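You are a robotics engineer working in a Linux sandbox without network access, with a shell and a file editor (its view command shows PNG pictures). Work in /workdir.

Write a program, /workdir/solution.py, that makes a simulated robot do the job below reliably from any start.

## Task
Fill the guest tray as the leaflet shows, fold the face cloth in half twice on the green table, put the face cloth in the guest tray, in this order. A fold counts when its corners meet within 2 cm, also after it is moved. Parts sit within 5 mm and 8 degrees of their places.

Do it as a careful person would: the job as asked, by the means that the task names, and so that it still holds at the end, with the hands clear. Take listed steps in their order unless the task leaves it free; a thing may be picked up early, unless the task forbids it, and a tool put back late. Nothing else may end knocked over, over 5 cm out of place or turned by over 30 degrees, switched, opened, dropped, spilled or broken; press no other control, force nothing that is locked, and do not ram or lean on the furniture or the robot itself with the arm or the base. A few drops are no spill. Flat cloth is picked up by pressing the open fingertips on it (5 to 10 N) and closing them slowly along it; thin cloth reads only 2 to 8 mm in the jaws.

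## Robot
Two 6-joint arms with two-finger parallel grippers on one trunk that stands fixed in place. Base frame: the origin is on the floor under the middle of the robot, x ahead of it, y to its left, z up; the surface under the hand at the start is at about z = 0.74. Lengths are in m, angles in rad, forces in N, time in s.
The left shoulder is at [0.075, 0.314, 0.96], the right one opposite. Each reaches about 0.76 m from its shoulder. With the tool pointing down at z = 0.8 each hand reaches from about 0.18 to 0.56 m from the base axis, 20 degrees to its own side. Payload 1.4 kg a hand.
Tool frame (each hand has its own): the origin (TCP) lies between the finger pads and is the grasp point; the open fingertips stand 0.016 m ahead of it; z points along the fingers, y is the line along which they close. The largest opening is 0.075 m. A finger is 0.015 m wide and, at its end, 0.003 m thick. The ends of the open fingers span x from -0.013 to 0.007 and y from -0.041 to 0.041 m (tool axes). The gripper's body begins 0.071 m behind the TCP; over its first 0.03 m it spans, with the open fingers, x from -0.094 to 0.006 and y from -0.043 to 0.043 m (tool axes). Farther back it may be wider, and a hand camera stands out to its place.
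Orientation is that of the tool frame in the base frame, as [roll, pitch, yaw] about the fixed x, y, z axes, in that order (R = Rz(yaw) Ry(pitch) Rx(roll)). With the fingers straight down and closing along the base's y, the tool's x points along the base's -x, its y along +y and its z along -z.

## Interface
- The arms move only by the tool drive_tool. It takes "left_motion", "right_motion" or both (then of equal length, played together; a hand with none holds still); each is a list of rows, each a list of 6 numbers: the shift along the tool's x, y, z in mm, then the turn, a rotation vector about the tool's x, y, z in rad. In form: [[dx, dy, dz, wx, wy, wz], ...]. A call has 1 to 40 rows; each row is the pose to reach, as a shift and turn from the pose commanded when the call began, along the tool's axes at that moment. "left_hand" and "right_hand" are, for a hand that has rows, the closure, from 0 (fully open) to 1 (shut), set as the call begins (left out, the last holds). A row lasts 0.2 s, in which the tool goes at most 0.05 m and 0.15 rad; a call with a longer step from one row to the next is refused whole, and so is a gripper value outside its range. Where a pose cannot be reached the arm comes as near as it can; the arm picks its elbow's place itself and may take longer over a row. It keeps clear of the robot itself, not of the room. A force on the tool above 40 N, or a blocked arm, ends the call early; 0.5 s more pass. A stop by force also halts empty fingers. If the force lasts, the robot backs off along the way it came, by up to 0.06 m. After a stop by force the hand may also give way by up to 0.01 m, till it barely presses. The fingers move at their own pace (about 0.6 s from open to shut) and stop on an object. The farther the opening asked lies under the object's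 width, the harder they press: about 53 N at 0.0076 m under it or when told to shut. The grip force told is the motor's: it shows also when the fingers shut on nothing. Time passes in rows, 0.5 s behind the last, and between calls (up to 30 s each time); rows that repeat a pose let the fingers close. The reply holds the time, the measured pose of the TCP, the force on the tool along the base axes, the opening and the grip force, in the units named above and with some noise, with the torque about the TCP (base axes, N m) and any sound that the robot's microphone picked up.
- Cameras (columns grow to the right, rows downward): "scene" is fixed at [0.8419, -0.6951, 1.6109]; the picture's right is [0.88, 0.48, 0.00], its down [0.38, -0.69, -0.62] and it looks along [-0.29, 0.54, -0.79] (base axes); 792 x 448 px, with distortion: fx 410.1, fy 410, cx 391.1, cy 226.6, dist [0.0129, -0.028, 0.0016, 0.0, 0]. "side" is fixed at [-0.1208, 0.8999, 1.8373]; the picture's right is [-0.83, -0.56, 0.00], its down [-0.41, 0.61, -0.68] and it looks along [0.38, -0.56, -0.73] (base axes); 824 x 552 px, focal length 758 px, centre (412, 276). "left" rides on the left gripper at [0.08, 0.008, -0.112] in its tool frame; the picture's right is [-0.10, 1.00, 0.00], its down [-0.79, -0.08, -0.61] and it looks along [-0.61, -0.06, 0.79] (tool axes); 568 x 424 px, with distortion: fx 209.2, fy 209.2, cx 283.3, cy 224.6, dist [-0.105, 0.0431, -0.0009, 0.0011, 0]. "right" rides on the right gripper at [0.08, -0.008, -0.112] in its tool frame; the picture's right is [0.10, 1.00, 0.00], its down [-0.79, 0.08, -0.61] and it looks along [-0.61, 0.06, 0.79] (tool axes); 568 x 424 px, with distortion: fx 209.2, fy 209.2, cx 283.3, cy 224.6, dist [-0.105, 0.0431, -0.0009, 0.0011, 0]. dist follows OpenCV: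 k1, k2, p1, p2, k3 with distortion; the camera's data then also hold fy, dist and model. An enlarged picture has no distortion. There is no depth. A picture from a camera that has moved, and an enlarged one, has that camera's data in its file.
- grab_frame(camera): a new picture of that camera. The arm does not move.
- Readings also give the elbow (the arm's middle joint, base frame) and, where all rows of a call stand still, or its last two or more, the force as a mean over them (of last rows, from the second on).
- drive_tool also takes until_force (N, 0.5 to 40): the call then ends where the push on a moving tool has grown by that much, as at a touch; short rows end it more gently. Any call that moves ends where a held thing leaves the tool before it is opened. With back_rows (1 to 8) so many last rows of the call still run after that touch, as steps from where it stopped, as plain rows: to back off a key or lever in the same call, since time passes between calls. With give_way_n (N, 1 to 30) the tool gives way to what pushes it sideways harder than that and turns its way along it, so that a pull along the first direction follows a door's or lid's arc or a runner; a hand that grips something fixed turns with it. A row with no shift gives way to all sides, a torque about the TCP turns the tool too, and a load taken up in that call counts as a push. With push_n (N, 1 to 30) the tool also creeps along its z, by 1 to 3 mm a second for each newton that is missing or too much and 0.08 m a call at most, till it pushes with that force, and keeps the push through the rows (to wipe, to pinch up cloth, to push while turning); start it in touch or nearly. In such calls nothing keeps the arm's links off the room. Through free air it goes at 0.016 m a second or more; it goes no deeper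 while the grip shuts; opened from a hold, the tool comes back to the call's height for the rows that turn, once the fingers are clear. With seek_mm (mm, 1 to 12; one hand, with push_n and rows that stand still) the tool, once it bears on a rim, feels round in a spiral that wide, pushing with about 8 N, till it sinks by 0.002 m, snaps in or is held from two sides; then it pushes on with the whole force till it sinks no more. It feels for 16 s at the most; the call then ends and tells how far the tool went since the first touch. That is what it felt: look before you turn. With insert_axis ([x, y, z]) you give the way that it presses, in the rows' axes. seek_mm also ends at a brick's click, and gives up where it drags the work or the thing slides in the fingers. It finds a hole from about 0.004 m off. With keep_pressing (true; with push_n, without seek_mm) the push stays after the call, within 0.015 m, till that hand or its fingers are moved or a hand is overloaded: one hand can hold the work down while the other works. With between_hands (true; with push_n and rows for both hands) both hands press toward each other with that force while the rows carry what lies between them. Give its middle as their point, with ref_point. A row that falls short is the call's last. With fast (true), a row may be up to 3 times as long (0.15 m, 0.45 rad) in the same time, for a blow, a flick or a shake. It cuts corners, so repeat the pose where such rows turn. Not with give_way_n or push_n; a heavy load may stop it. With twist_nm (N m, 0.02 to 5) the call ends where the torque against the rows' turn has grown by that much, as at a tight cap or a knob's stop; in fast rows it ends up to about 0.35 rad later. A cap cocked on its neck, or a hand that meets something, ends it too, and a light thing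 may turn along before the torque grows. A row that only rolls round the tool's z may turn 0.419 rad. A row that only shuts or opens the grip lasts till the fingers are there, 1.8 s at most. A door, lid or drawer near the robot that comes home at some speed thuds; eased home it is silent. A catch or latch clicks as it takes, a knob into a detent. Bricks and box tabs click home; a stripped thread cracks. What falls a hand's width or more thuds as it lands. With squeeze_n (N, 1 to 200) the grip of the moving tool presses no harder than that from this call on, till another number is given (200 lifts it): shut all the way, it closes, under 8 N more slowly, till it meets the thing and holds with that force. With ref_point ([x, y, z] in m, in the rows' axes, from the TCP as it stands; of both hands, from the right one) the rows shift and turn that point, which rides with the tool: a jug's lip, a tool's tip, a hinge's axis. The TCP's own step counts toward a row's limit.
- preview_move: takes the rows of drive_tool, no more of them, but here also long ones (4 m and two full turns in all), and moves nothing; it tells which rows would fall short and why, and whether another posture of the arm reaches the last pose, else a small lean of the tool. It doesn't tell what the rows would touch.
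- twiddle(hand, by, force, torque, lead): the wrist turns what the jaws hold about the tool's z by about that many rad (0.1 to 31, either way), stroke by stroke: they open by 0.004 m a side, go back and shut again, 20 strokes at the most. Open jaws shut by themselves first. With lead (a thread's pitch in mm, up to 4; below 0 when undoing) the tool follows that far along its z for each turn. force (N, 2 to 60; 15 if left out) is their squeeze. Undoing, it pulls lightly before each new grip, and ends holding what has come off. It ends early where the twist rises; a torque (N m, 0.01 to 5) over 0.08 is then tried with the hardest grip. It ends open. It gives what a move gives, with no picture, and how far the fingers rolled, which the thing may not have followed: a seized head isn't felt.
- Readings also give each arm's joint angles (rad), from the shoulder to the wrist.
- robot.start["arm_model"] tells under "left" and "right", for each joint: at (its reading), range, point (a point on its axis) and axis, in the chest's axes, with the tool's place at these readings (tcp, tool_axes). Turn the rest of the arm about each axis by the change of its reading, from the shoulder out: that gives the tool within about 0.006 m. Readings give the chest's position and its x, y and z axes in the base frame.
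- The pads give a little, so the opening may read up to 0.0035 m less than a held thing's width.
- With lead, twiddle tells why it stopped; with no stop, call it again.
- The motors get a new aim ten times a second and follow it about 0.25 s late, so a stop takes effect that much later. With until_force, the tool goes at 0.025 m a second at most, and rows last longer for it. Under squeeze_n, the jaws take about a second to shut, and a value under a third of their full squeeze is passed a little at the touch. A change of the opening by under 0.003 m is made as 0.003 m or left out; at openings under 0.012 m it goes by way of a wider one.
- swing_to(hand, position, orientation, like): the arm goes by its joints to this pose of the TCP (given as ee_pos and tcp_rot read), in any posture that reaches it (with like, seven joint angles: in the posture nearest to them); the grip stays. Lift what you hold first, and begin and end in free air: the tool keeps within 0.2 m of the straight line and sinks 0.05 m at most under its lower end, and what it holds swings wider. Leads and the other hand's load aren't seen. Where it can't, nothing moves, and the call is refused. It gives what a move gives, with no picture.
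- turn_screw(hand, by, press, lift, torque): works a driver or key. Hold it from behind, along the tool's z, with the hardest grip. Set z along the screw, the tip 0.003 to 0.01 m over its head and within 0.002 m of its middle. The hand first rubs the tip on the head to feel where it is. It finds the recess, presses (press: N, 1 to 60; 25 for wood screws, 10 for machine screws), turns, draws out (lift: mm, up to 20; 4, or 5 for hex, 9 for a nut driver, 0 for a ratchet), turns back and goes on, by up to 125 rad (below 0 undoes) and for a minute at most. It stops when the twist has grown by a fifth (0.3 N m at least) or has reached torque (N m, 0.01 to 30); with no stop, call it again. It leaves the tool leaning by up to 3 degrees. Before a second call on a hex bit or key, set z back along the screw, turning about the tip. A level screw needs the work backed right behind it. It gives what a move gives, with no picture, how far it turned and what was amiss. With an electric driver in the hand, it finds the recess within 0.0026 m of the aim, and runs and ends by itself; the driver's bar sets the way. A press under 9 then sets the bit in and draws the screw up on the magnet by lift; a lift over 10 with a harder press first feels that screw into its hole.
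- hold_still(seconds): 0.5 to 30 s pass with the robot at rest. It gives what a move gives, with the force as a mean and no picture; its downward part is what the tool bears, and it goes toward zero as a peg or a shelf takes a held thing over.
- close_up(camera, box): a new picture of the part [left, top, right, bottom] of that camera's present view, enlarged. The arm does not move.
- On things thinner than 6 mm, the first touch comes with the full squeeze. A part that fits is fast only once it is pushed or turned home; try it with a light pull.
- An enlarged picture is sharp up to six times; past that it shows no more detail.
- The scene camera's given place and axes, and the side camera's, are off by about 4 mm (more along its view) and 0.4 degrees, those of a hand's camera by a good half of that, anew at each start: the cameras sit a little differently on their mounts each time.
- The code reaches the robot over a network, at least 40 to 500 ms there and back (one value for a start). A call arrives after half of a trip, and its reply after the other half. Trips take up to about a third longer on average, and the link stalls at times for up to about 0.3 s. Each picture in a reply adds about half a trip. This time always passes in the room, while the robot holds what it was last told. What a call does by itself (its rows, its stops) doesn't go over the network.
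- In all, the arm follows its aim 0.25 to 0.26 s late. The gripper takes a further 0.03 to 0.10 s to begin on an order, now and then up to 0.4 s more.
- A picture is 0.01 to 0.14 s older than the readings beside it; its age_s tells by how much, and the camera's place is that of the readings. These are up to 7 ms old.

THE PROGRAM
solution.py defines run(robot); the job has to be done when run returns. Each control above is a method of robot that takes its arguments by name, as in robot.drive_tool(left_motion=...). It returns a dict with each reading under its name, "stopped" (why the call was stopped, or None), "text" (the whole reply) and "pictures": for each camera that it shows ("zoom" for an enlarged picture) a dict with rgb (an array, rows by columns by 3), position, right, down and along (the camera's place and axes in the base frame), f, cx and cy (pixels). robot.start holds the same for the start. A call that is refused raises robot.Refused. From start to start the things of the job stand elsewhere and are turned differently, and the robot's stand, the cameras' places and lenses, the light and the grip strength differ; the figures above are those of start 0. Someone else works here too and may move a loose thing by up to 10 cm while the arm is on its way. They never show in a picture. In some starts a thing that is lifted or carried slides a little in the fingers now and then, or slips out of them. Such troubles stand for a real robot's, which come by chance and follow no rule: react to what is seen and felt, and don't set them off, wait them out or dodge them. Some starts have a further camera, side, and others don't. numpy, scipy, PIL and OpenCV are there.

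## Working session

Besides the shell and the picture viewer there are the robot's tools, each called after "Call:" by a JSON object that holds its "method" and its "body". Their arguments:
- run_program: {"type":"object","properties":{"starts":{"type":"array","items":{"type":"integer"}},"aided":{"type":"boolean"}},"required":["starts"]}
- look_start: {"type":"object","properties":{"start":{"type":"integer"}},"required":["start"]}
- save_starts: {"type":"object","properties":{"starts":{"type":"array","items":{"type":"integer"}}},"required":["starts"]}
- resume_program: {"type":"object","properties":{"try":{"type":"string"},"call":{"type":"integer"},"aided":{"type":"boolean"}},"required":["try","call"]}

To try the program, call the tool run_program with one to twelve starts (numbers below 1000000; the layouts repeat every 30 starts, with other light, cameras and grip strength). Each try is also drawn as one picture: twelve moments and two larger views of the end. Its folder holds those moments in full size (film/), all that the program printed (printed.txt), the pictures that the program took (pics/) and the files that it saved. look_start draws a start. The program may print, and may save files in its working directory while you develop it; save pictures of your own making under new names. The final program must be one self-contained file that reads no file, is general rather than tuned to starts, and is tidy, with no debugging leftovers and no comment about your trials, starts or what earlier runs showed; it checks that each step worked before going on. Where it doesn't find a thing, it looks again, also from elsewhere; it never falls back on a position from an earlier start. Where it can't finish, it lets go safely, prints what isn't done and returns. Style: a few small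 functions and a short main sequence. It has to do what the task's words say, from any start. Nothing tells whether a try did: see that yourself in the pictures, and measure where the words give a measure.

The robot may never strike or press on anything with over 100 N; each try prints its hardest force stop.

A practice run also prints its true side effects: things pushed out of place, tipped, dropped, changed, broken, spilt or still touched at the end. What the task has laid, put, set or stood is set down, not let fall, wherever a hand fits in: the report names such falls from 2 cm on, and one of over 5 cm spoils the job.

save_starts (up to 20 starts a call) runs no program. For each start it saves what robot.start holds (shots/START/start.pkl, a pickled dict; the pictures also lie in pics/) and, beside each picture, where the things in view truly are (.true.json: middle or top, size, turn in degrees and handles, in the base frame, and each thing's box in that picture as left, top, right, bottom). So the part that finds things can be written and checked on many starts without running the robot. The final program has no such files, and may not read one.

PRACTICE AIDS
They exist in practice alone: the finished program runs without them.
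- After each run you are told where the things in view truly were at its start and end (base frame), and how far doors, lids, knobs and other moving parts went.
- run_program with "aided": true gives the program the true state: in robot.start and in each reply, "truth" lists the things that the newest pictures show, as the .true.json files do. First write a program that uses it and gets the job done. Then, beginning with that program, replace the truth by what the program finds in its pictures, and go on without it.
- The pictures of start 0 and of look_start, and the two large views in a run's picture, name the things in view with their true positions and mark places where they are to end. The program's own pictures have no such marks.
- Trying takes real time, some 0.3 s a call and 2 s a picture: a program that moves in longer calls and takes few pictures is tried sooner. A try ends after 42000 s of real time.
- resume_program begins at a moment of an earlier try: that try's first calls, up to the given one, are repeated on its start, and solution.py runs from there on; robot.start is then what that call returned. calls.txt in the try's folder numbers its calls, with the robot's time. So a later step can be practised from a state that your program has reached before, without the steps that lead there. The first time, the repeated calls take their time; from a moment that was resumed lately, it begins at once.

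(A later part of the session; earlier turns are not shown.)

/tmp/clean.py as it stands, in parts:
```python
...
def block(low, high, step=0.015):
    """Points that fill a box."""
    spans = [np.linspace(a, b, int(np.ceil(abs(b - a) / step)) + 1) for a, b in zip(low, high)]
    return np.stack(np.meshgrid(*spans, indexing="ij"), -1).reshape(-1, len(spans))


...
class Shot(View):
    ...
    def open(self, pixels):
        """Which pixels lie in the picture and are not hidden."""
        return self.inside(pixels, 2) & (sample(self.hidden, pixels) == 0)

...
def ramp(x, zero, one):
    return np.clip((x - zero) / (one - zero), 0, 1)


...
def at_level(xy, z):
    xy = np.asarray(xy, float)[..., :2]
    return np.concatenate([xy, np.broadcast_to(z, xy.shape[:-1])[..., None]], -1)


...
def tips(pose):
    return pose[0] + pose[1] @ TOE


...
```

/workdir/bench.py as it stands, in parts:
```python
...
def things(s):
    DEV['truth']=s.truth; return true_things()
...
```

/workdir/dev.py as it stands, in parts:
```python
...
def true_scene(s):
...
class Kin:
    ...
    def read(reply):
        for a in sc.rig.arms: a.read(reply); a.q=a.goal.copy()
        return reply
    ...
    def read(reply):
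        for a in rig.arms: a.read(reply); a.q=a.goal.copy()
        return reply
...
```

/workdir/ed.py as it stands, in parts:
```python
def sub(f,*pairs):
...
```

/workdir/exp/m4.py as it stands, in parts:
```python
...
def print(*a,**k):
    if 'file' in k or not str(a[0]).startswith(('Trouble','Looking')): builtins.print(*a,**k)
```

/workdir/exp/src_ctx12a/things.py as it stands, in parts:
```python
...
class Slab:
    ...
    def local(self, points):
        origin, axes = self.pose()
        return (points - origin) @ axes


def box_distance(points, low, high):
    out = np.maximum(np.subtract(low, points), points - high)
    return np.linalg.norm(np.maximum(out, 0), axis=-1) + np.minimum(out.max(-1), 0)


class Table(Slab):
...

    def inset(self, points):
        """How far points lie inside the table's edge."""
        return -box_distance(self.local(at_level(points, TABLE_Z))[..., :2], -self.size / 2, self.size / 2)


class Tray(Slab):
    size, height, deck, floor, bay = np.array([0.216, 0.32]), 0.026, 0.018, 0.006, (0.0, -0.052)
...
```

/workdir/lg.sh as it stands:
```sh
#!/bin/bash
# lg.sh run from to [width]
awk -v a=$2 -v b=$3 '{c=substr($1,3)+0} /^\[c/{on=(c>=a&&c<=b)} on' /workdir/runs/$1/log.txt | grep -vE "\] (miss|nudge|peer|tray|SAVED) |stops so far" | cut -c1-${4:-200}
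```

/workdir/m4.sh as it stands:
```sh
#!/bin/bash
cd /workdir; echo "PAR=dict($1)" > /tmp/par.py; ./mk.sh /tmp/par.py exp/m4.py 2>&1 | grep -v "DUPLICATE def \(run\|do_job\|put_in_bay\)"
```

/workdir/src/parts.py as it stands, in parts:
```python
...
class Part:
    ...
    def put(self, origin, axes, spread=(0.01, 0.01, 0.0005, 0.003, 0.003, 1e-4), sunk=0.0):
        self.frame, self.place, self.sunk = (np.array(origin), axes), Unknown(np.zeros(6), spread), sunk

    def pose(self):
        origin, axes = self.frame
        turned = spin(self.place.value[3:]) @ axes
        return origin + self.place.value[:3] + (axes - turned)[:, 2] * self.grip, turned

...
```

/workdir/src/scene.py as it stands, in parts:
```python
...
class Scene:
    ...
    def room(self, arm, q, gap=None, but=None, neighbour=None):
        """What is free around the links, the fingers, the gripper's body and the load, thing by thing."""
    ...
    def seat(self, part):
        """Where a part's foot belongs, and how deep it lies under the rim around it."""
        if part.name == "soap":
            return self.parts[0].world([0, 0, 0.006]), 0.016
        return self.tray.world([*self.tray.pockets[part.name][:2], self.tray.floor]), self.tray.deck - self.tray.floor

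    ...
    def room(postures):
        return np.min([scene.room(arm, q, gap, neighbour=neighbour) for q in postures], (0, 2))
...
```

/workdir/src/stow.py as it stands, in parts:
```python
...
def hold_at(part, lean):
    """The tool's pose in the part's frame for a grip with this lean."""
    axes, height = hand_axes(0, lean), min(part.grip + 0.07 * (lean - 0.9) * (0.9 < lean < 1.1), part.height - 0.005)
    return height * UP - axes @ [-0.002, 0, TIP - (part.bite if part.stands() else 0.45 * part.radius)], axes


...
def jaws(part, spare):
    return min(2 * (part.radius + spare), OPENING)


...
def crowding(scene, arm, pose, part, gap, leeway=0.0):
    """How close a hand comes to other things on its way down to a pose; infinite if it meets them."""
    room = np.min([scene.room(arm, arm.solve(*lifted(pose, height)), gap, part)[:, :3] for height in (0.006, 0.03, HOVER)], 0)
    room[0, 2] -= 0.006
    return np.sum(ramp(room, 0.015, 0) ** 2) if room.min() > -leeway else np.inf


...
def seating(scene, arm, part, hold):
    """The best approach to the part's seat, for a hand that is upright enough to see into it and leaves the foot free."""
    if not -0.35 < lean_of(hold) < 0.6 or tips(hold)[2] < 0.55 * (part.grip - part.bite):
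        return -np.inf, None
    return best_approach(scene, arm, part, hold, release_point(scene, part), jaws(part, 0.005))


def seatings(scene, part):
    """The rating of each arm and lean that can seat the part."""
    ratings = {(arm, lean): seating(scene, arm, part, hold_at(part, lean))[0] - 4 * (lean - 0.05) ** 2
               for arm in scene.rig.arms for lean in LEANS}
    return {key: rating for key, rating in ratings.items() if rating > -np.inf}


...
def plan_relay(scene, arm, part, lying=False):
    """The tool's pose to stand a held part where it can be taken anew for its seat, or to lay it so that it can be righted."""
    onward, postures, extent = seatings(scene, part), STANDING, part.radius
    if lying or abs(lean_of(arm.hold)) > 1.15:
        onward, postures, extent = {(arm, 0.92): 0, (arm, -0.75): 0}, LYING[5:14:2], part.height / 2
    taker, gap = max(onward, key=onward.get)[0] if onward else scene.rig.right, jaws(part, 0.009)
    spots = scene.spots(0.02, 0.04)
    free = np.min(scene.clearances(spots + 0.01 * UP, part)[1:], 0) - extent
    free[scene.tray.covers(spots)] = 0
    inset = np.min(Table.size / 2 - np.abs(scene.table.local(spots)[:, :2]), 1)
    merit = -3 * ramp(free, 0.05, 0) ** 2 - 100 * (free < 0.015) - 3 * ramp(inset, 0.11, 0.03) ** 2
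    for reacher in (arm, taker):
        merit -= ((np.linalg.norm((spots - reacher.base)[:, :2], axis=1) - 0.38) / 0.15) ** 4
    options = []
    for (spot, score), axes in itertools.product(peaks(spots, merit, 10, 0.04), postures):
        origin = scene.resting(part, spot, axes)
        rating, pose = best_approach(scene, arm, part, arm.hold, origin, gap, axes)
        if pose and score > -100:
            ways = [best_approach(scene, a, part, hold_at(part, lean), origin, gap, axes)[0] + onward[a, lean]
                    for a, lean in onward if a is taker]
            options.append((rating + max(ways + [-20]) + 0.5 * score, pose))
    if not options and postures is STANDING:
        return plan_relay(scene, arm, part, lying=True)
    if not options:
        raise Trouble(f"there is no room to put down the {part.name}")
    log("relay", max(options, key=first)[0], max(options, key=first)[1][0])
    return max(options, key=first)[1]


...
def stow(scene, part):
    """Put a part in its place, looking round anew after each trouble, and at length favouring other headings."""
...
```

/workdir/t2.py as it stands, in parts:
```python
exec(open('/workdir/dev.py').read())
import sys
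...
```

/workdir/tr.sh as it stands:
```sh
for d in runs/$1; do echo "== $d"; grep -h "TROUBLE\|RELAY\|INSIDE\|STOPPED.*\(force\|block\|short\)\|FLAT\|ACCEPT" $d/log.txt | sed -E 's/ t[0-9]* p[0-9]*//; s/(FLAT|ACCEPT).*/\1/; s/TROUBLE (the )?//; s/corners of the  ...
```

```bash
cd /workdir && cp -r src exp/src_ctx13a && grep -n "inset(" src/*.py && grep -n "Part(\"" src/parts.py && python3 - <<'E'
from ed import sub
sub('src/things.py','''

    def inset(self, points):
        """How far points lie inside the table's edge."""
        return -box_distance(self.local(at_level(points, TABLE_Z))[..., :2], -self.size / 2, self.size / 2)
''','\n',
'''        return (points - origin) @ axes

''','''        return (points - origin) @ axes

    def inset(self, points):
        """How far points lie inside its edge, as seen from above."""
        return -box_distance(self.local(at_level(points, TABLE_Z))[..., :2], -self.size / 2, self.size / 2)

''')
sub('src/stow.py','''    return np.sum(ramp(room, 0.015, 0) ** 2) if room.min() > -leeway else np.inf''',
'''    toes = pose[0] + block((-0.02, -gap / 2, TIP), (0.006, gap / 2, TIP), 1) @ pose[1].T
    by_rim = ramp(np.abs(scene.tray.inset(toes) - 0.004), 0.018, 0.006) * (toes[:, 2] < TABLE_Z + Tray.height + 0.004)
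    return np.sum(ramp(room, 0.015, 0) ** 2) + by_rim.max() if room.min() > -leeway else np.inf''',
'''    inset = np.min(Table.size / 2 - np.abs(scene.table.local(spots)[:, :2]), 1)
''','','ramp(inset, 0.11, 0.03)','ramp(scene.table.inset(spots), 0.11, 0.03)')
E
cat > t8.py <<'E'
exec(open('/workdir/dev.py').read())
import multiprocessing as mp
def one(s):
    sc=true_scene(s); out=[s]; globals()['log']=lambda *a:0
    for p in sc.parts:
        R=seatings(sc,p); arm,lean=max(R,key=R.get); pose=seating(sc,arm,p,hold_at(p,lean))[1]; gap=jaws(p,.005)
        toes = pose[0] + block((-0.02, -gap / 2, TIP), (0.006, gap / 2, TIP), 1) @ pose[1].T
        out.append(f"{p.name[0]}{arm.side[0]}{lean}:{(sc.tray.inset(toes).min()-.008)*1000:.0f}/{(tips(pose)[2]-.74)*1000:.0f}/{R[arm,lean]:.1f}")
        p.put(sc.seat(p)[0],np.eye(3)); p.stowed=True
    return ' '.join(map(str,out))
with mp.Pool(2) as p: print('\n'.join(p.map(one,range(0,30,3))))
E
./m4.sh "limit=90,never=False,doubt=0.3"; python3 t8.py; sed -i 's/ + by_rim.max() if/ + 0*by_rim.max() if/' src/stow.py;  ./m4.sh "limit=90,never=False,doubt=0.3"; python3 t8.py; sed -i 's/ + 0\*by_rim.max() if/ + by_rim.max() if/' src/stow.py
```

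```text
src/things.py:35:    def inset(self, points):
92:    return [Part("dish", [(26.5, 0), (28, 1.5), (28, 22)], [(28, 22)], is_pale, is_white, 15, 16, 6),
93:            Part("soap", [(18.5, 0), (21.5, 3), (21.5, 25), (18.5, 28)], [(21.5, 25)], is_yellow, is_yellow, 14, 19, 6),
94:            Part("pot", [(18.5, 0), (20, 1.5), (20, 29), (19.5, 41), (18.5, 42)], [(19.5, 30)], is_blue, is_black, 30, 26, 9),
95:            Part("candle", [(16, 0), (17.5, 1.5), (17.5, 42), (15.5, 44)], [(17.5, 42)], is_orange, is_orange, 22, 28, 10),
96:            Part("balm", [(7, 0), (8, 1), (8, 65), (7, 66)], [(8, 46)], is_pale, is_red, 46, 36, 14)]
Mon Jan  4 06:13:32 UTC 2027
0 dr0.05:15/21/-0.3 sr0.05:8/31/-0.5 pr0.05:18/23/-0.1 cr0.05:17/24/-0.2 br0.05:75/28/-0.0
3 dr0.05:14/21/-0.3 sr0.05:8/31/-0.5 pr0.05:18/23/-0.2 cr0.05:16/24/-0.1 br0.05:69/28/-0.0
6 dr0.05:17/21/-0.3 sr0.05:9/31/-0.5 pr0.05:17/23/-0.2 cr0.05:15/24/-0.1 br0.05:69/28/-0.0
9 dr0.05:18/21/-0.2 sr0.05:24/31/-0.5 pr0.05:16/23/-0.2 cr0.35:-1/23/-0.5 br0.05:70/28/-0.0
12 dr-0.1:17/21/-0.6 sr-0.1:23/31/-0.9 pr0.2:8/22/-0.9 cr0.05:14/24/-0.1 br0.05:63/28/-0.0
15 dr0.05:17/21/-0.2 sr0.05:8/31/-0.5 pr0.05:16/23/-0.1 cr0.05:14/24/-0.1 br0.05:69/28/-0.0
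18 dr0.05:16/21/-0.3 sr0.05:9/31/-0.5 pr0.05:17/23/-0.1 cr0.2:13/23/-0.4 br0.05:73/28/-0.0
21 dr0.05:16/21/-0.3 sr0.05:11/31/-0.5 pr0.5:1/22/-1.1 cr0.05:15/24/-0.3 br0.05:71/28/-0.0
24 dr0.05:14/21/-0.3 sr0.05:8/31/-0.5 pr0.05:18/23/-0.1 cr0.05:16/24/-0.2 br0.05:73/28/-0.0
27 dr0.05:15/21/-0.2 sr0.05:22/31/-0.5 pr0.05:14/23/-0.2 cr0.35:4/23/-0.5 br0.05:70/28/-0.0
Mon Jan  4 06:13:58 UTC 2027
0 dr0.05:4/21/-0.2 sr0.05:8/31/-0.5 pr0.05:18/23/-0.1 cr0.05:-0/24/-0.1 br0.05:75/28/-0.0
3 dr0.05:3/21/-0.3 sr0.05:8/31/-0.5 pr0.05:1/23/-0.1 cr0.05:13/24/-0.1 br0.05:69/28/-0.0
6 dr0.05:3/21/-0.3 sr0.05:9/31/-0.5 pr0.05:13/23/-0.1 cr0.05:12/24/-0.1 br0.05:69/28/-0.0
9 dr0.05:18/21/-0.2 sr0.05:24/31/-0.5 pr0.05:12/23/-0.1 cr0.05:1/24/-0.1 br0.05:70/28/-0.0
12 dr-0.1:4/21/-0.6 sr-0.1:9/31/-0.9 pr0.2:2/22/-0.4 cr0.05:14/24/-0.1 br0.05:63/28/-0.0
15 dr0.05:17/21/-0.2 sr0.05:8/31/-0.5 pr0.05:12/23/-0.1 cr0.05:14/24/-0.1 br0.05:69/28/-0.0
18 dr0.05:13/21/-0.3 sr0.05:9/31/-0.5 pr0.05:13/23/-0.1 cr0.05:1/24/-0.1 br0.05:73/28/-0.0
21 dr0.05:16/21/-0.3 sr0.05:11/31/-0.5 pr0.35:1/22/-0.6 cr0.05:11/24/-0.3 br0.05:71/28/-0.0
24 dr0.05:3/21/-0.2 sr0.05:8/31/-0.5 pr0.05:14/23/-0.1 cr0.05:-0/24/-0.1 br0.05:73/28/-0.0
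27 dr0.05:15/21/-0.2 sr0.05:22/31/-0.5 pr0.05:1/23/-0.1 cr0.05:6/24/-0.1 br0.05:70/28/-0.0
```

```bash
cd /workdir && python3 - <<'E'
from ed import sub
sub('src/stow.py','''    by_rim = ramp(np.abs(scene.tray.inset(toes) - 0.004), 0.018, 0.006) * (toes[:, 2] < TABLE_Z + Tray.height + 0.004)
''','''    by_rim = ramp(np.abs(scene.tray.inset(toes) - 0.004).min(), 0.018, 0.006) * (tips(pose)[2] < TABLE_Z + Tray.height + 0.002)
''',' + by_rim.max() if',' + 0.3 * by_rim if')
E
./m4.sh "limit=90,never=False,doubt=0.3"; python3 t8.py
```

```text
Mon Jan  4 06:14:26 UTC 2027
0 dr0.05:15/21/-0.3 sr0.05:8/31/-0.5 pr0.05:18/23/-0.1 cr0.05:17/24/-0.2 br0.05:75/28/-0.0
3 dr0.05:14/21/-0.3 sr0.05:8/31/-0.5 pr0.05:14/23/-0.2 cr0.05:13/24/-0.1 br0.05:69/28/-0.0
6 dr0.05:17/21/-0.3 sr0.05:9/31/-0.5 pr0.05:17/23/-0.2 cr0.05:15/24/-0.1 br0.05:69/28/-0.0
9 dr0.05:18/21/-0.2 sr0.05:24/31/-0.5 pr0.05:16/23/-0.2 cr0.05:8/24/-0.2 br0.05:70/28/-0.0
12 dr-0.1:17/21/-0.6 sr-0.1:9/31/-0.9 pr0.2:8/22/-0.5 cr0.05:14/24/-0.1 br0.05:63/28/-0.0
15 dr0.05:17/21/-0.2 sr0.05:8/31/-0.5 pr0.05:16/23/-0.1 cr0.05:14/24/-0.1 br0.05:69/28/-0.0
18 dr0.05:16/21/-0.3 sr0.05:9/31/-0.5 pr0.05:17/23/-0.1 cr0.05:7/24/-0.3 br0.05:73/28/-0.0
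21 dr0.05:16/21/-0.3 sr0.05:11/31/-0.5 pr0.35:8/22/-0.7 cr0.05:15/24/-0.3 br0.05:71/28/-0.0
24 dr0.05:14/21/-0.3 sr0.05:8/31/-0.5 pr0.05:18/23/-0.1 cr0.05:13/24/-0.2 br0.05:73/28/-0.0
27 dr0.05:15/21/-0.2 sr0.05:22/31/-0.5 pr0.05:14/23/-0.2 cr0.05:6/24/-0.3 br0.05:70/28/-0.0
```

Call:
{"method": "run_program", "body": {"starts": [66,85,62,71,80,74,77,82], "aided": true}}

```text
start 66: the program ran to its end; ended at 4314 s after 1801 calls; force stops 0; side effects: none; picture: runs/072_start66/film.png
truly, at the start (base frame, m): guest tray middle [0.49, -0.192, 0.753], turned 168.0 degrees; round soap dish middle [0.748, 0.284, 0.751], turned 126.0 degrees; round honey soap middle [0.634, 0.195, 0.754], turned -131.0 degrees; hand salve pot middle [0.694, 0.431, 0.761], turned -4.0 degrees; votive candle middle [0.386, 0.182, 0.765], turned -64.0 degrees; lip balm tube middle [0.422, 0.314, 0.773], turned -93.0 degrees; face cloth middle [0.539, 0.109, 0.761], its own corners [[0.557, 0.1, 0.743], [0.585, 0.01, 0.751], [0.576, 0.011, 0.771], [0.579, 0.244, 0.743]], 26% lying open; green table top [0.66, 0.05, 0.74], turned -90.0 degrees; guest tray top [0.501, -0.142, 0.746], turned 168.0 degrees
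truly, at the end (base frame, m): guest tray middle [0.49, -0.194, 0.753], turned 167.0 degrees; round soap dish middle [0.528, -0.304, 0.757], turned -45.0 degrees; round honey soap middle [0.53, -0.304, 0.766], turned 19.0 degrees; hand salve pot middle [0.444, -0.312, 0.767], turned 48.0 degrees; votive candle middle [0.401, -0.258, 0.771], turned 126.0 degrees; lip balm tube middle [0.468, -0.259, 0.779], turned 117.0 degrees; face cloth middle [0.502, -0.149, 0.759], its own corners [[0.577, -0.224, 0.749], [0.549, -0.207, 0.768], [0.574, -0.215, 0.761], [0.57, -0.217, 0.756]], 26% lying open; green table top [0.66, 0.05, 0.74], turned -90.0 degrees; guest tray top [0.501, -0.143, 0.746], turned 167.0 degrees; guest tray leaflet middle [0.809, -0.013, 0.873], turned -97.0 degrees

start 85: the program ran to its end; ended at 4378 s after 1957 calls; force stops 0; side effects: none; picture: runs/072_start85/film.png
truly, at the start (base frame, m): guest tray middle [0.475, -0.345, 0.753], turned 139.0 degrees; round soap dish middle [0.361, 0.287, 0.751], turned 49.0 degrees; round honey soap middle [0.368, 0.133, 0.754], turned -4.0 degrees; hand salve pot middle [0.667, 0.073, 0.761], turned -141.0 degrees; votive candle middle [0.544, 0.214, 0.765], turned -146.0 degrees; lip balm tube middle [0.427, 0.138, 0.773], turned -62.0 degrees; face cloth middle [0.489, -0.041, 0.761], its own corners [[0.507, -0.05, 0.743], [0.535, -0.14, 0.751], [0.526, -0.139, 0.771], [0.529, 0.094, 0.743]], 26% lying open; green table top [0.61, -0.1, 0.74], turned -90.0 degrees; guest tray top [0.509, -0.306, 0.746], turned 139.0 degrees
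truly, at the end (base frame, m): guest tray middle [0.475, -0.345, 0.753], turned 139.0 degrees; round soap dish middle [0.456, -0.46, 0.757], turned -75.0 degrees; round honey soap middle [0.455, -0.462, 0.766], turned 103.0 degrees; hand salve pot middle [0.378, -0.425, 0.767], turned 178.0 degrees; votive candle middle [0.365, -0.358, 0.771], turned 87.0 degrees; lip balm tube middle [0.425, -0.391, 0.779], turned -134.0 degrees; face cloth middle [0.372, 0.095, 0.754], its own corners [[0.307, 0.04, 0.758], [0.305, 0.036, 0.743], [0.299, 0.03, 0.751], [0.324, 0.028, 0.764]], 26% lying open; green table top [0.61, -0.1, 0.74], turned -90.0 degrees; guest tray top [0.509, -0.306, 0.746], turned 139.0 degrees; guest tray leaflet middle [0.827, -0.015, 0.873], turned -92.0 degrees

start 62: the program ran to its end; ended at 1592 s after 875 calls; force stops 0; side effects: none; picture: runs/072_start62/film.png
truly, at the start (base frame, m): guest tray middle [0.522, -0.146, 0.753], turned 103.0 degrees; round soap dish middle [0.659, 0.436, 0.751], turned 175.0 degrees; round honey soap middle [0.313, 0.382, 0.754], turned 87.0 degrees; hand salve pot middle [0.537, 0.484, 0.761], turned 3.0 degrees; votive candle middle [0.368, 0.18, 0.765], turned 54.0 degrees; lip balm tube middle [0.462, 0.41, 0.773], turned -51.0 degrees; face cloth middle [0.516, 0.185, 0.763], its own corners [[0.541, 0.176, 0.743], [0.511, 0.074, 0.749], [0.559, 0.18, 0.791], [0.593, 0.284, 0.743]], 23% lying open; green table top [0.61, 0.1, 0.74], turned -90.0 degrees; guest tray top [0.572, -0.134, 0.746], turned 103.0 degrees
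truly, at the end (base frame, m): guest tray middle [0.521, -0.146, 0.753], turned 103.0 degrees; round soap dish middle [0.439, -0.227, 0.757], turned 154.0 degrees; round honey soap middle [0.441, -0.226, 0.766], turned -15.0 degrees; hand salve pot middle [0.396, -0.156, 0.767], turned -78.0 degrees; votive candle middle [0.425, -0.092, 0.771], turned 14.0 degrees; lip balm tube middle [0.452, -0.154, 0.779], turned -142.0 degrees; face cloth middle [0.57, -0.13, 0.759], its own corners [[0.541, -0.217, 0.766], [0.533, -0.217, 0.749], [0.543, -0.225, 0.751], [0.542, -0.225, 0.758]], 26% lying open; green table top [0.61, 0.1, 0.74], turned -90.0 degrees; guest tray top [0.572, -0.134, 0.746], turned 103.0 degrees
Done: the tray is filled and the folded cloth lies in it.

start 71: the program ran to its end; ended at 1275 s after 646 calls; force stops 0; side effects: none; picture: runs/072_start71/film.png
truly, at the start (base frame, m): guest tray middle [0.379, -0.123, 0.753], turned -67.0 degrees; round soap dish middle [0.275, 0.483, 0.751], turned 76.0 degrees; round honey soap middle [0.233, 0.185, 0.754], turned -177.0 degrees; hand salve pot middle [0.502, 0.446, 0.761], turned -45.0 degrees; votive candle middle [0.226, 0.304, 0.765], turned 52.0 degrees; lip balm tube middle [0.41, 0.451, 0.773], turned -99.0 degrees; face cloth middle [0.394, 0.211, 0.757], its own corners [[0.438, 0.189, 0.743], [0.455, 0.091, 0.749], [0.338, 0.241, 0.743], [0.457, 0.335, 0.743]], 36% lying open; green table top [0.51, 0.1, 0.74], turned -90.0 degrees; guest tray top [0.331, -0.143, 0.746], turned -67.0 degrees; guest tray leaflet middle [0.701, 0.149, 0.873], turned -87.0 degrees
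truly, at the end (base frame, m): guest tray middle [0.379, -0.123, 0.753], turned -67.0 degrees; round soap dish middle [0.45, -0.029, 0.757], turned -26.0 degrees; round honey soap middle [0.452, -0.029, 0.766], turned -55.0 degrees; hand salve pot middle [0.503, -0.093, 0.767], turned 155.0 degrees; votive candle middle [0.484, -0.159, 0.771], turned 22.0 degrees; lip balm tube middle [0.445, -0.105, 0.779], turned 143.0 degrees; face cloth middle [0.324, -0.141, 0.758], its own corners [[0.318, -0.236, 0.759], [0.31, -0.238, 0.754], [0.307, -0.237, 0.749], [0.309, -0.231, 0.774]], 27% lying open; green table top [0.51, 0.1, 0.74], turned -90.0 degrees; guest tray top [0.331, -0.143, 0.746], turned -67.0 degrees
Done: the tray is filled and the folded cloth lies in it.

start 80: the program ran to its end; ended at 1358 s after 659 calls; force stops 0; side effects: none; picture: runs/072_start80/film.png
truly, at the start (base frame, m): guest tray middle [0.511, -0.137, 0.753], turned -175.0 degrees; round soap dish middle [0.398, 0.449, 0.751], turned 30.0 degrees; round honey soap middle [0.385, 0.308, 0.754], turned -178.0 degrees; hand salve pot middle [0.756, 0.228, 0.761], turned -180.0 degrees; votive candle middle [0.43, 0.121, 0.765], turned -13.0 degrees; lip balm tube middle [0.493, 0.439, 0.773], turned -103.0 degrees; face cloth middle [0.539, 0.159, 0.761], its own corners [[0.557, 0.15, 0.743], [0.585, 0.061, 0.751], [0.576, 0.061, 0.771], [0.579, 0.294, 0.743]], 26% lying open; green table top [0.66, 0.1, 0.74], turned -90.0 degrees; guest tray top [0.507, -0.085, 0.746], turned -175.0 degrees
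truly, at the end (base frame, m): guest tray middle [0.511, -0.137, 0.753], turned -175.0 degrees; round soap dish middle [0.58, -0.232, 0.757], turned -84.0 degrees; round honey soap middle [0.58, -0.232, 0.766], turned -158.0 degrees; hand salve pot middle [0.502, -0.261, 0.767], turned -106.0 degrees; votive candle middle [0.445, -0.225, 0.771], turned 156.0 degrees; lip balm tube middle [0.51, -0.205, 0.779], turned 117.0 degrees; face cloth middle [0.512, -0.082, 0.76], its own corners [[0.427, -0.038, 0.752], [0.432, -0.028, 0.752], [0.429, -0.033, 0.768], [0.426, -0.04, 0.758]], 26% lying open; green table top [0.66, 0.1, 0.74], turned -90.0 degrees; guest tray top [0.507, -0.085, 0.746], turned -175.0 degrees
Done: the tray is filled and the folded cloth lies in it.

start 74: the program ran to its end; ended at 835 s after 421 calls; force stops 0; side effects: none; picture: runs/072_start74/film.png
truly, at the start (base frame, m): guest tray middle [0.444, -0.382, 0.753], turned -104.0 degrees; round soap dish middle [0.488, 0.151, 0.751], turned 1.0 degrees; round honey soap middle [0.492, 0.006, 0.754], turned -164.0 degrees; hand salve pot middle [0.254, 0.173, 0.761], turned 55.0 degrees; votive candle middle [0.377, 0.129, 0.765], turned -110.0 degrees; lip balm tube middle [0.399, 0.259, 0.773], turned -92.0 degrees; face cloth middle [0.361, -0.071, 0.764], its own corners [[0.382, -0.07, 0.743], [0.43, -0.149, 0.747], [0.426, -0.165, 0.752], [0.346, 0.075, 0.749]], 24% lying open; green table top [0.51, -0.1, 0.74], turned -90.0 degrees; guest tray top [0.393, -0.37, 0.746], turned -104.0 degrees
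truly, at the end (base frame, m): guest tray middle [0.445, -0.382, 0.753], turned -104.0 degrees; round soap dish middle [0.557, -0.348, 0.757], turned 162.0 degrees; round honey soap middle [0.558, -0.347, 0.766], turned 164.0 degrees; hand salve pot middle [0.56, -0.432, 0.767], turned -57.0 degrees; votive candle middle [0.508, -0.473, 0.771], turned -103.0 degrees; lip balm tube middle [0.51, -0.406, 0.779], turned 128.0 degrees; face cloth middle [0.398, -0.362, 0.759], its own corners [[0.325, -0.428, 0.755], [0.328, -0.419, 0.749], [0.328, -0.419, 0.771], [0.314, -0.415, 0.768]], 26% lying open; green table top [0.51, -0.1, 0.74], turned -90.0 degrees; guest tray top [0.394, -0.37, 0.746], turned -104.0 degrees
Done: the tray is filled and the folded cloth lies in it.

start 77: the program ran to its end; ended at 4833 s after 2164 calls; force stops 0; side effects: none; picture: runs/072_start77/film.png
truly, at the start (base frame, m): guest tray middle [0.523, -0.219, 0.753], turned -90.0 degrees; round soap dish middle [0.593, 0.296, 0.751], turned 15.0 degrees; round honey soap middle [0.385, 0.279, 0.754], turned 99.0 degrees; hand salve pot middle [0.369, 0.08, 0.761], turned -31.0 degrees; votive candle middle [0.668, -0.023, 0.765], turned -54.0 degrees; lip balm tube middle [0.439, 0.155, 0.773], turned -87.0 degrees; face cloth middle [0.502, 0.053, 0.763], its own corners [[0.528, 0.051, 0.743], [0.575, -0.027, 0.753], [0.569, -0.027, 0.772], [0.501, 0.191, 0.743]], 25% lying open; green table top [0.66, -0.05, 0.74], turned -90.0 degrees; guest tray top [0.471, -0.22, 0.746], turned -90.0 degrees
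truly, at the end (base frame, m): guest tray middle [0.525, -0.221, 0.753], turned -90.0 degrees; round soap dish middle [0.624, -0.16, 0.757], turned -67.0 degrees; round honey soap middle [0.622, -0.159, 0.766], turned 37.0 degrees; hand salve pot middle [0.65, -0.241, 0.767], turned -79.0 degrees; votive candle middle [0.608, -0.296, 0.771], turned 126.0 degrees; lip balm tube middle [0.594, -0.23, 0.779], turned -146.0 degrees; face cloth middle [0.431, 0.169, 0.749], its own corners [[0.341, 0.339, 0.763], [0.453, 0.075, 0.762], [0.402, 0.052, 0.752], [0.317, 0.07, 0.75]], 50% lying open; green table top [0.66, -0.05, 0.74], turned -90.0 degrees; guest tray top [0.473, -0.221, 0.746], turned -90.0 degrees; guest tray leaflet middle [0.879, 0.0, 0.873], turned -90.0 degrees; cheese press leaflet middle [0.74, 0.209, 0.533], turned 0.0 degrees

start 82: the program ran to its end; ended at 1785 s after 805 calls; force stops 0; side effects: none; picture: runs/072_start82/film.png
truly, at the start (base frame, m): guest tray middle [0.474, -0.166, 0.753], turned -91.0 degrees; round soap dish middle [0.622, 0.175, 0.751], turned 60.0 degrees; round honey soap middle [0.588, 0.367, 0.754], turned 125.0 degrees; hand salve pot middle [0.747, 0.36, 0.761], turned 142.0 degrees; votive candle middle [0.4, 0.172, 0.765], turned -47.0 degrees; lip balm tube middle [0.494, 0.341, 0.773], turned -94.0 degrees; face cloth middle [0.489, 0.059, 0.761], its own corners [[0.507, 0.05, 0.743], [0.535, -0.04, 0.751], [0.526, -0.039, 0.771], [0.529, 0.194, 0.743]], 26% lying open; green table top [0.61, 0.0, 0.74], turned -90.0 degrees; guest tray top [0.422, -0.165, 0.746], turned -91.0 degrees
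truly, at the end (base frame, m): guest tray middle [0.474, -0.166, 0.753], turned -91.0 degrees; round soap dish middle [0.574, -0.106, 0.757], turned 80.0 degrees; round honey soap middle [0.575, -0.105, 0.766], turned -165.0 degrees; hand salve pot middle [0.6, -0.186, 0.767], turned 13.0 degrees; votive candle middle [0.555, -0.242, 0.771], turned -28.0 degrees; lip balm tube middle [0.544, -0.175, 0.779], turned -135.0 degrees; face cloth middle [0.424, -0.158, 0.758], its own corners [[0.372, -0.239, 0.76], [0.366, -0.231, 0.764], [0.361, -0.234, 0.749], [0.369, -0.239, 0.749]], 26% lying open; green table top [0.61, 0.0, 0.74], turned -90.0 degrees; guest tray top [0.422, -0.165, 0.746], turned -91.0 degrees
Done: the tray is filled and the folded cloth lies in it.
```

```bash
cd /workdir; bash tr.sh '072_*' | cut -c1-1200; cat f10.py f11.py
```

```text
== runs/072_start62
467 FLAT;574 NOMEET;638 FLAT;776 BAY;794 ACCEPT;
== runs/072_start66
85 load has slipped;342 FLAT;483 BAY;483 there is no room for a close look;627 FLAT;673 NOMEET;754 FLAT;766 RELAY;895 BAY;907 NOMEET;2x 965 cloth is not in the fingers;2x 1063 cloth is out of reach;1116 FLAT;1144 fold is not neat;1310 FLAT;1419 NOMEET;1648 FLAT;1787 BAY;1799 NOMEET;
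== runs/072_start71
409 FLAT;547 BAY;565 ACCEPT;
== runs/072_start74
256 FLAT;394 BAY;412 ACCEPT;
== runs/072_start77
68 dish is not in the fingers;249 candle does not sit in its place;2x 280 a pose is out of reach;2x 345 candle does not sit in its place;428 a pose is out of reach;448 there is no room at the candle;4x 474 candle is badly held;548 candle does not get to its place;570 a pose is out of reach;625 candle does not sit in its place;2x 658 a pose is out of reach;741 candle does not go into its place;775 a pose is out of reach;869 balm does not go into its place;1011 FLAT;1124 NOMEET;2x 1309 cloth is not in the fingers;1423 cloth does not come to lie flat;1562 FLAT;1674 NOMEET;1864 FLAT;2x 1877 load has slipped;2147 FLAT;2159 load has slipped;
== runs/072_start80
78 dish is not in the fingers;151 load has slipped;427 FLAT;560 BAY;578 ACCEPT;
== runs/072_start82
2x 121 soap is badly held;340 load has slipped;3x 357 cloth is not in the fingers;434 FLAT;542 NOMEET;642 FLAT;778 BAY;796 ACCEPT;
== runs/072_start85
366 FLAT;475 NOMEET;559 load has slipped;726 FLAT;770 NOMEET;906 FLAT;949 NOMEET;1047 FLAT;3x 1060 RELAY;1068 lower half of the cloth does not lie flat;1105 cloth is not in the fingers;1205 FLAT;1253 NOMEET;1397 load has slipped;1496 FLAT;1604 NOMEET;1706 load has slipped;1841 FLAT;1853 RELAY;1954 NOMEET;
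from att import *
import collections
def local(Q,C):
    i=np.linalg.norm(Q-np.median(C[:,:2],0),axis=1).argmin(); Q=np.roll(Q,-i,0)
    x=unit(Q[2]-Q[3]); y=unit(Q[2]-Q[1]); x=unit(x+np.array([y[1],-y[0]])); y=np.array([-x[1],x[0]])
    return lambda C:np.c_[(C[:,:2]-(Q[1]+Q[2])/2)@x,(C[:,:2]-(Q[2]+Q[3])/2)@y,C[:,2]]
def quad(r): return np.array(eval(re.search(r'\[\[.*?\]\]',r).group(0)))*1000
def parse(pats):
  A=[]
  for d in sorted(sum([glob.glob(f'/workdir/runs/{a}') for a in pats.split()],[])):
    a=None
    for l in open(d+'/log.txt'):
        m=re.match(r'\[c(\d+) t(\d+) p(-?\d+)\] (\S+)(.*)',l)
        if not m: continue
        tag,rest=m[4],m[5]
        if tag=='FLAT': a=dict(id=d.split('/')[-1].replace('_start','_')+' c'+m[1],Q=[],scoop=[],run=d); A.append(a)
        elif not a or 'end' in a: continue
        elif tag=='TROUBLE': a['end']=rest.strip()
        elif tag=='FOLD1':
            C=cl(l); o=np.argsort(C[:,1]); r,lf=o[:2],o[2:]
            L1,L4=min([(C[i,2]+C[j,2],i,j) for i in r for j in lf if (i-j)%2==1] or [(0,r[0],lf[0])])[1:]; a['order']=[L1,r.sum()-L1,lf.sum()-L4,L4]; a['F1']=C[a['order']]
        elif tag in('FOLD2','LAID','carried'): a[tag]=cl(l)[a['order']]; a[tag+'c']=int(m[1])
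        elif tag=='held' and 'carried' in a: a['down']=cl(l)[a['order']]
        elif tag=='folded': a['Q'].append(quad(rest))
        elif tag=='scoop': a['scoop'].append(float(rest.split()[0]))
        elif tag=='FACTORS': a['f']=eval(rest); a['fc']=int(m[1])
        elif tag=='ACCEPT': a['accept']=1
        elif tag=='lower': a.setdefault('lower',[]).append(np.array(eval(rest.split(None,1)[1]))*1000)
        elif tag=='slide2': a['slide']=np.array(eval(rest))*1000
        elif re.fullmatch(r'C\d',tag): a[tag]=np.array(eval(rest.split(None,2)[2]),float).reshape(-1,3)-[0,0,740]; a[tag+'c']=int(m[1])
  return A
S=lambda x:str(np.round(x).astype(int).tolist()).replace(' ','')
if __name__=='__main__':
  A=[a for a in parse(sys.argv[1]) if 'LAID' in a and len(a['Q'])>2]
  for a in A:
    b,c=local(a['Q'][1],a['FOLD2'])(a['FOLD2']),local(a['Q'][2],a['LAID'])(a['LAID']); d=(c-b)[:,:2]; a['top']=d[2:].mean(0); d=d-a['top']; a['d']=np.r_[d[:2],[d[3]-d[2]]]; a['drift']=span(d)
  for a in sorted(A,key=lambda a:list(a.get('f',{}).values())):
    print(a['id'],*a.get('f',{}).values(),'g%.0f %.0f>%.0f d%.0f'%(a['scoop'][-1],span(a['FOLD2']),span(a['LAID']),a['drift']),S(a['d']),S(a['top']))
  for k in A[0].get('f',{}):
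    for v in sorted({a['f'][k] for a in A}):
        B=[a for a in A if a['f'][k]==v]; D=np.array([a['d'] for a in B]); print(k,v,len(B),'drift',S(np.percentile([a['drift'] for a in B],[25,50,75,90])),'med',S(np.median(D,0)),'mad',S(1.48*np.median(abs(D-np.median(D,0)),0)),'ok %.2f'%np.mean([span(a['LAID'])<=20 for a in B]))
from f10 import *
def who(D,C):
    if not len(D): return ''
    best=min((sum(min(np.linalg.norm((C-(d-o))*[1,1,.7],axis=1).min(),6) for d in D)+.15*np.linalg.norm(o-off),tuple(o)) for o in (D[:,None]-C).reshape(-1,3)); o=np.array(best[1])
    return ''.join(str(k+1) if e[k]<5 else '?' for d in D for e in [np.linalg.norm((C-(d-o))*[1,1,.7],axis=1)] for k in [e.argmin()])
off=np.zeros(3)
for a in parse(sys.argv[1]):
    if 'C1' not in a: continue
    F=a['F1']; s=f"{a['id'][4:]:9s} S {span(F[2:]):2.0f}/{span(a['C1']) if len(a['C1']) else -1:2.0f} {span(F[:2]):2.0f}/{span(a['C0']) if len(a.get('C0',[])) else -1:2.0f}"
    if 'C2' in a and len(a['C2']):
        P=np.r_[a['C0']+[*a['slide'],0],a['C2']]
        s+=f" P {span(a['FOLD2']):2.0f}/{span(a['C2']):2.0f}/{span(P):2.0f} {who(a['C2'],a['FOLD2']):5s}"
    if 'C3' in a and len(a['C3']):
        f=local(a['Q'][2],a['LAID']); s+=f" B {span(a['LAID']):2.0f}/{span(a['C3']):2.0f} {who(a['C3'],a['LAID']):4s} g{a['scoop'][-1]:.0f} z{a['C3'][-1,2]:.0f} {S(f(a['LAID']))}"
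    print(s)
```

```bash
cd /workdir && python3 f11.py '072_*'; ./lg.sh 072_start77 225 480 190 | grep -v "locate\|stock" | head -90
```

```text
62 c467   S 13/13  8/ 7 P 20/21/21 3412 
62 c638   S 14/14  8/ 0 P 14/ 7/ 7 324   B 13/14 34312 g14 z12 [[-149,-138,9],[-144,-150,11],[-145,-149,18],[-142,-141,26]]
66 c342   S  9/ 7  9/ 8 P 15/16/16 431  
66 c627   S 19/20  7/-1
66 c754   S 13/12  1/ 2 P 16/16/16 34?   B 30/29 1?2?4? g14 z21 [[-149,-149,9],[-146,-137,17],[-140,-144,19],[-138,-122,34]]
66 c1310  S 15/15  6/ 5 P 19/20/20 324  
66 c1648  S 14/14  3/ 3 P 15/14/14 34    B 33/32 4131 g14 z6 [[-148,-147,9],[-141,-140,16],[-139,-144,21],[-131,-119,28]]
71 c409   S 13/12  2/ 0 P 17/18/18 342   B 11/12 324  g14 z33 [[-139,-147,9],[-137,-150,14],[-129,-153,19],[-134,-143,34]]
74 c256   S 17/16  8/ 2 P 11/13/13 242433 B 17/18 2434 g14 z28 [[-141,-139,9],[-143,-148,15],[-155,-137,28],[-141,-139,31]]
77 c1011  S 19/17  5/ 0 P 110/16/17 31   
77 c1562  S 14/12 15/14 P 23/23/23 43?4 
80 c427   S 17/16 10/11 P 17/17/18 1342  B 13/11 124  g15 z27 [[-144,-143,12],[-135,-150,12],[-134,-152,18],[-140,-147,28]]
82 c434   S 27/ 3 16/ 0 P 38/18/18 32   
82 c642   S 14/15  9/ 8 P 16/17/17 3412  B 12/12 2341 g15 z12 [[-152,-142,9],[-145,-148,9],[-142,-149,20],[-147,-140,24]]
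85 c366   S  9/10  6/ 0 P 44/18/19 24?  
85 c726   S 20/21  7/-1
85 c906   S 20/20  5/-1
85 c1205  S 35/35  6/-1
85 c1496  S 13/14 11/ 0 P 21/21/21 341  
85 c1841  S 15/13  8/ 1 P 25/41/41 2?34?4
[c227 t467 p62] above [0.2803, -0.6605, 1.5915] true offset [[1.9, 1.0], foot, 22, tilt, 0]
[c228 t469 p62] sunk [0.7024, -0.2559, -12.0226] true offset [[2.9, 1.0], foot, 9, tilt, 0]
[c231 t473 p63] seated 1 candle 1.0 [0.4338, -0.9119, -0.149, 14.5374, -8.4295, 0.0] true offset [[3.4, 0.5], foot, 6, tilt, 0]
[c249 t504 p69] seated 6 candle 0.381 [-0.4477, -0.1977, 0.877, 5.8369, -10.4028, -0.0] true offset [[3.4, 0.5], foot, 6, tilt, 0] [[0.3078, True], [0.381, True]]
[c249 t504 p69] TROUBLE the candle does not sit in its place
[c266 t540 p76] pick candle right -1.218 -1.8044
[c268 t554 p77] close candle 0.7431 [5.5957, -0.1079, -4.406] true [[1.5, 0.4, 2.5], 0]
[c270 t562 p77] gripped 0.0351 [-0.0011, 0.0, 0.0349]
[c273 t572 p78] load candle 0.9649 [0.4495, 0.6706, 1.1482, 30.563, -51.9703, -0.0] true [[-3.0, 10.1, 3.2], 3]
[c275 t575 p79] load candle 0.9643 [0.446, -0.0234, 0.4143, -8.7226, -23.689, 0.0] true [[-10.1, 14.5, 2.1], 0]
[c278 t580 p79] above [-0.0902, -0.7397, 2.9431] true offset [[2.7, 2.9], foot, 22, tilt, 2]
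[c279 t582 p79] sunk [0.7405, -0.8053, -4.3837] true offset [[4.7, 2.9], foot, 17, tilt, 2]
[c280 t589 p79] rubbed [4.4595, 0.5106, -2.7853] true offset [[8.7, 2.9], foot, 17, tilt, 3]
[c280 t589 p79] TROUBLE a pose is out of reach
[c299 t630 p87] load candle 1.0 [0.2076, 0.4662, 1.9712, 10.7698, -38.9311, 0.0] true [[-4.6, 9.5, 0.0], 2]
[c299 t630 p87] TROUBLE a pose is out of reach
[c318 t672 p95] load candle 0.8909 [-0.1832, 0.1707, -0.4783, -10.1188, 22.7683, 0.0] true [[-4.3, 8.0, 1.3], 2]
[c320 t675 p96] load candle 0.9273 [-0.0964, -0.1186, 0.0379, -8.2265, 19.4237, -0.0] true [[-4.1, 9.4, 2.1], 1]
[c323 t680 p96] above [2.1331, 1.4426, 14.256] true offset [[2.8, 2.8], foot, 34, tilt, 1]
[c324 t683 p96] sunk [1.0313, 1.7978, -11.9905] true offset [[1.8, 2.8], foot, 8, tilt, 1]
[c327 t686 p97] seated 1 candle 0.9126 [0.0457, 0.3269, -0.6993, -25.9463, -22.8696, 0.0] true offset [[1.1, 3.2], foot, 6, tilt, 0]
[c345 t712 p103] seated 6 candle 0.3048 [-0.3713, 2.5234, 1.4681, -8.0948, -6.9351, 0.0001] true offset [[1.1, 3.2], foot, 6, tilt, 0] [[0.2947, True], [0.3048, True]]
[c345 t712 p103] TROUBLE the candle does not sit in its place
[c362 t748 p110] pick candle right -0.2151 -1.2457
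[c364 t762 p111] close candle 0.8545 [7.5653, -6.8932, 0.3119] true [[-1.9, 8.0, 1.0], 0]
[c367 t769 p111] gripped 0.0339 [0.0016, 0.0, 0.0322]
[c370 t773 p112] load candle 0.9649 [0.2479, 0.2457, -0.3661, -7.12, -6.3685, 0.0] true [[-1.7, 5.5, -0.9], 1]
[c372 t776 p113] load candle 0.9322 [0.1862, -0.5115, -1.9387, -2.2045, -8.5467, 0.0] true [[-2.5, 8.9, 2.0], 1]
[c375 t780 p113] above [0.1483, 0.0736, -3.4275] true offset [[1.7, 2.8], foot, 18, tilt, 0]
[c376 t782 p113] sunk [1.6776, 0.0065, -8.6865] true offset [[2.7, 2.8], foot, 13, tilt, 0]
[c379 t785 p114] seated 1 candle 0.9694 [1.52, 0.8509, -0.6139, -12.2554, -8.8827, 0.0] true offset [[3.5, 3.6], foot, 6, tilt, 0]
[c397 t816 p120] seated 6 candle 0.3068 [-0.4113, 1.7101, -0.1092, -37.7298, 0.1305, 0.0001] true offset [[3.5, 3.6], foot, 6, tilt, 0] [[0.306, True], [0.3068, True]]
[c397 t816 p120] TROUBLE the candle does not sit in its place
[c414 t852 p127] pick candle right -0.5354 -1.3963
[c416 t864 p128] close candle 0.7778 [4.7914, -5.3108, -1.2892] true [[-0.2, 6.4, 0.7], 0]
[c419 t873 p128] gripped 0.0347 [-0.0051, 0.0, 0.0308]
[c422 t877 p129] load candle 0.7797 [-0.8267, -0.977, 1.3917, -36.4848, 15.0419, -0.0] true [[-5.2, 10.7, -2.5], 1]
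[c424 t880 p130] load candle 0.8939 [2.2499, 4.2841, -4.8396, -42.843, 42.0497, 0.0] true [[-7.7, 7.9, 1.4], 2]
[c426 t883 p130] above [1.1391, 1.9524, 5.0198] true offset [[-1.4, 2.6], foot, 24, tilt, 2]
[c427 t885 p130] sunk [-0.9952, 1.8885, -8.0634] true offset [[-2.4, -0.4], foot, 10, tilt, 13]
[c428 t887 p130] TROUBLE a pose is out of reach
[c446 t923 p137] pick candle right -0.9489 -1.7953
[c448 t936 p138] close candle 0.9474 [11.0411, -10.8417, 0.0024] true [[-5.9, 11.5, 0.1], 23]
[c448 t936 p138] TROUBLE there is no room at the candle
[c465 t972 p145] pick candle right -0.3179 -1.3771
[c467 t985 p146] close candle 0.9397 [8.2244, -9.0114, -2.4953] true [[-3.4, 9.6, 2.4], 23]
[c471 t994 p146] gripped 0.0343 [-0.0007, 0.0, 0.033]
[c474 t998 p147] load candle 0.9661 [0.3957, -0.0596, 1.5292, 33.7532, 17.1545, -0.0] true [[-5.9, 10.6, -0.2], 4]
[c474 t998 p147] TROUBLE the candle is badly held
```

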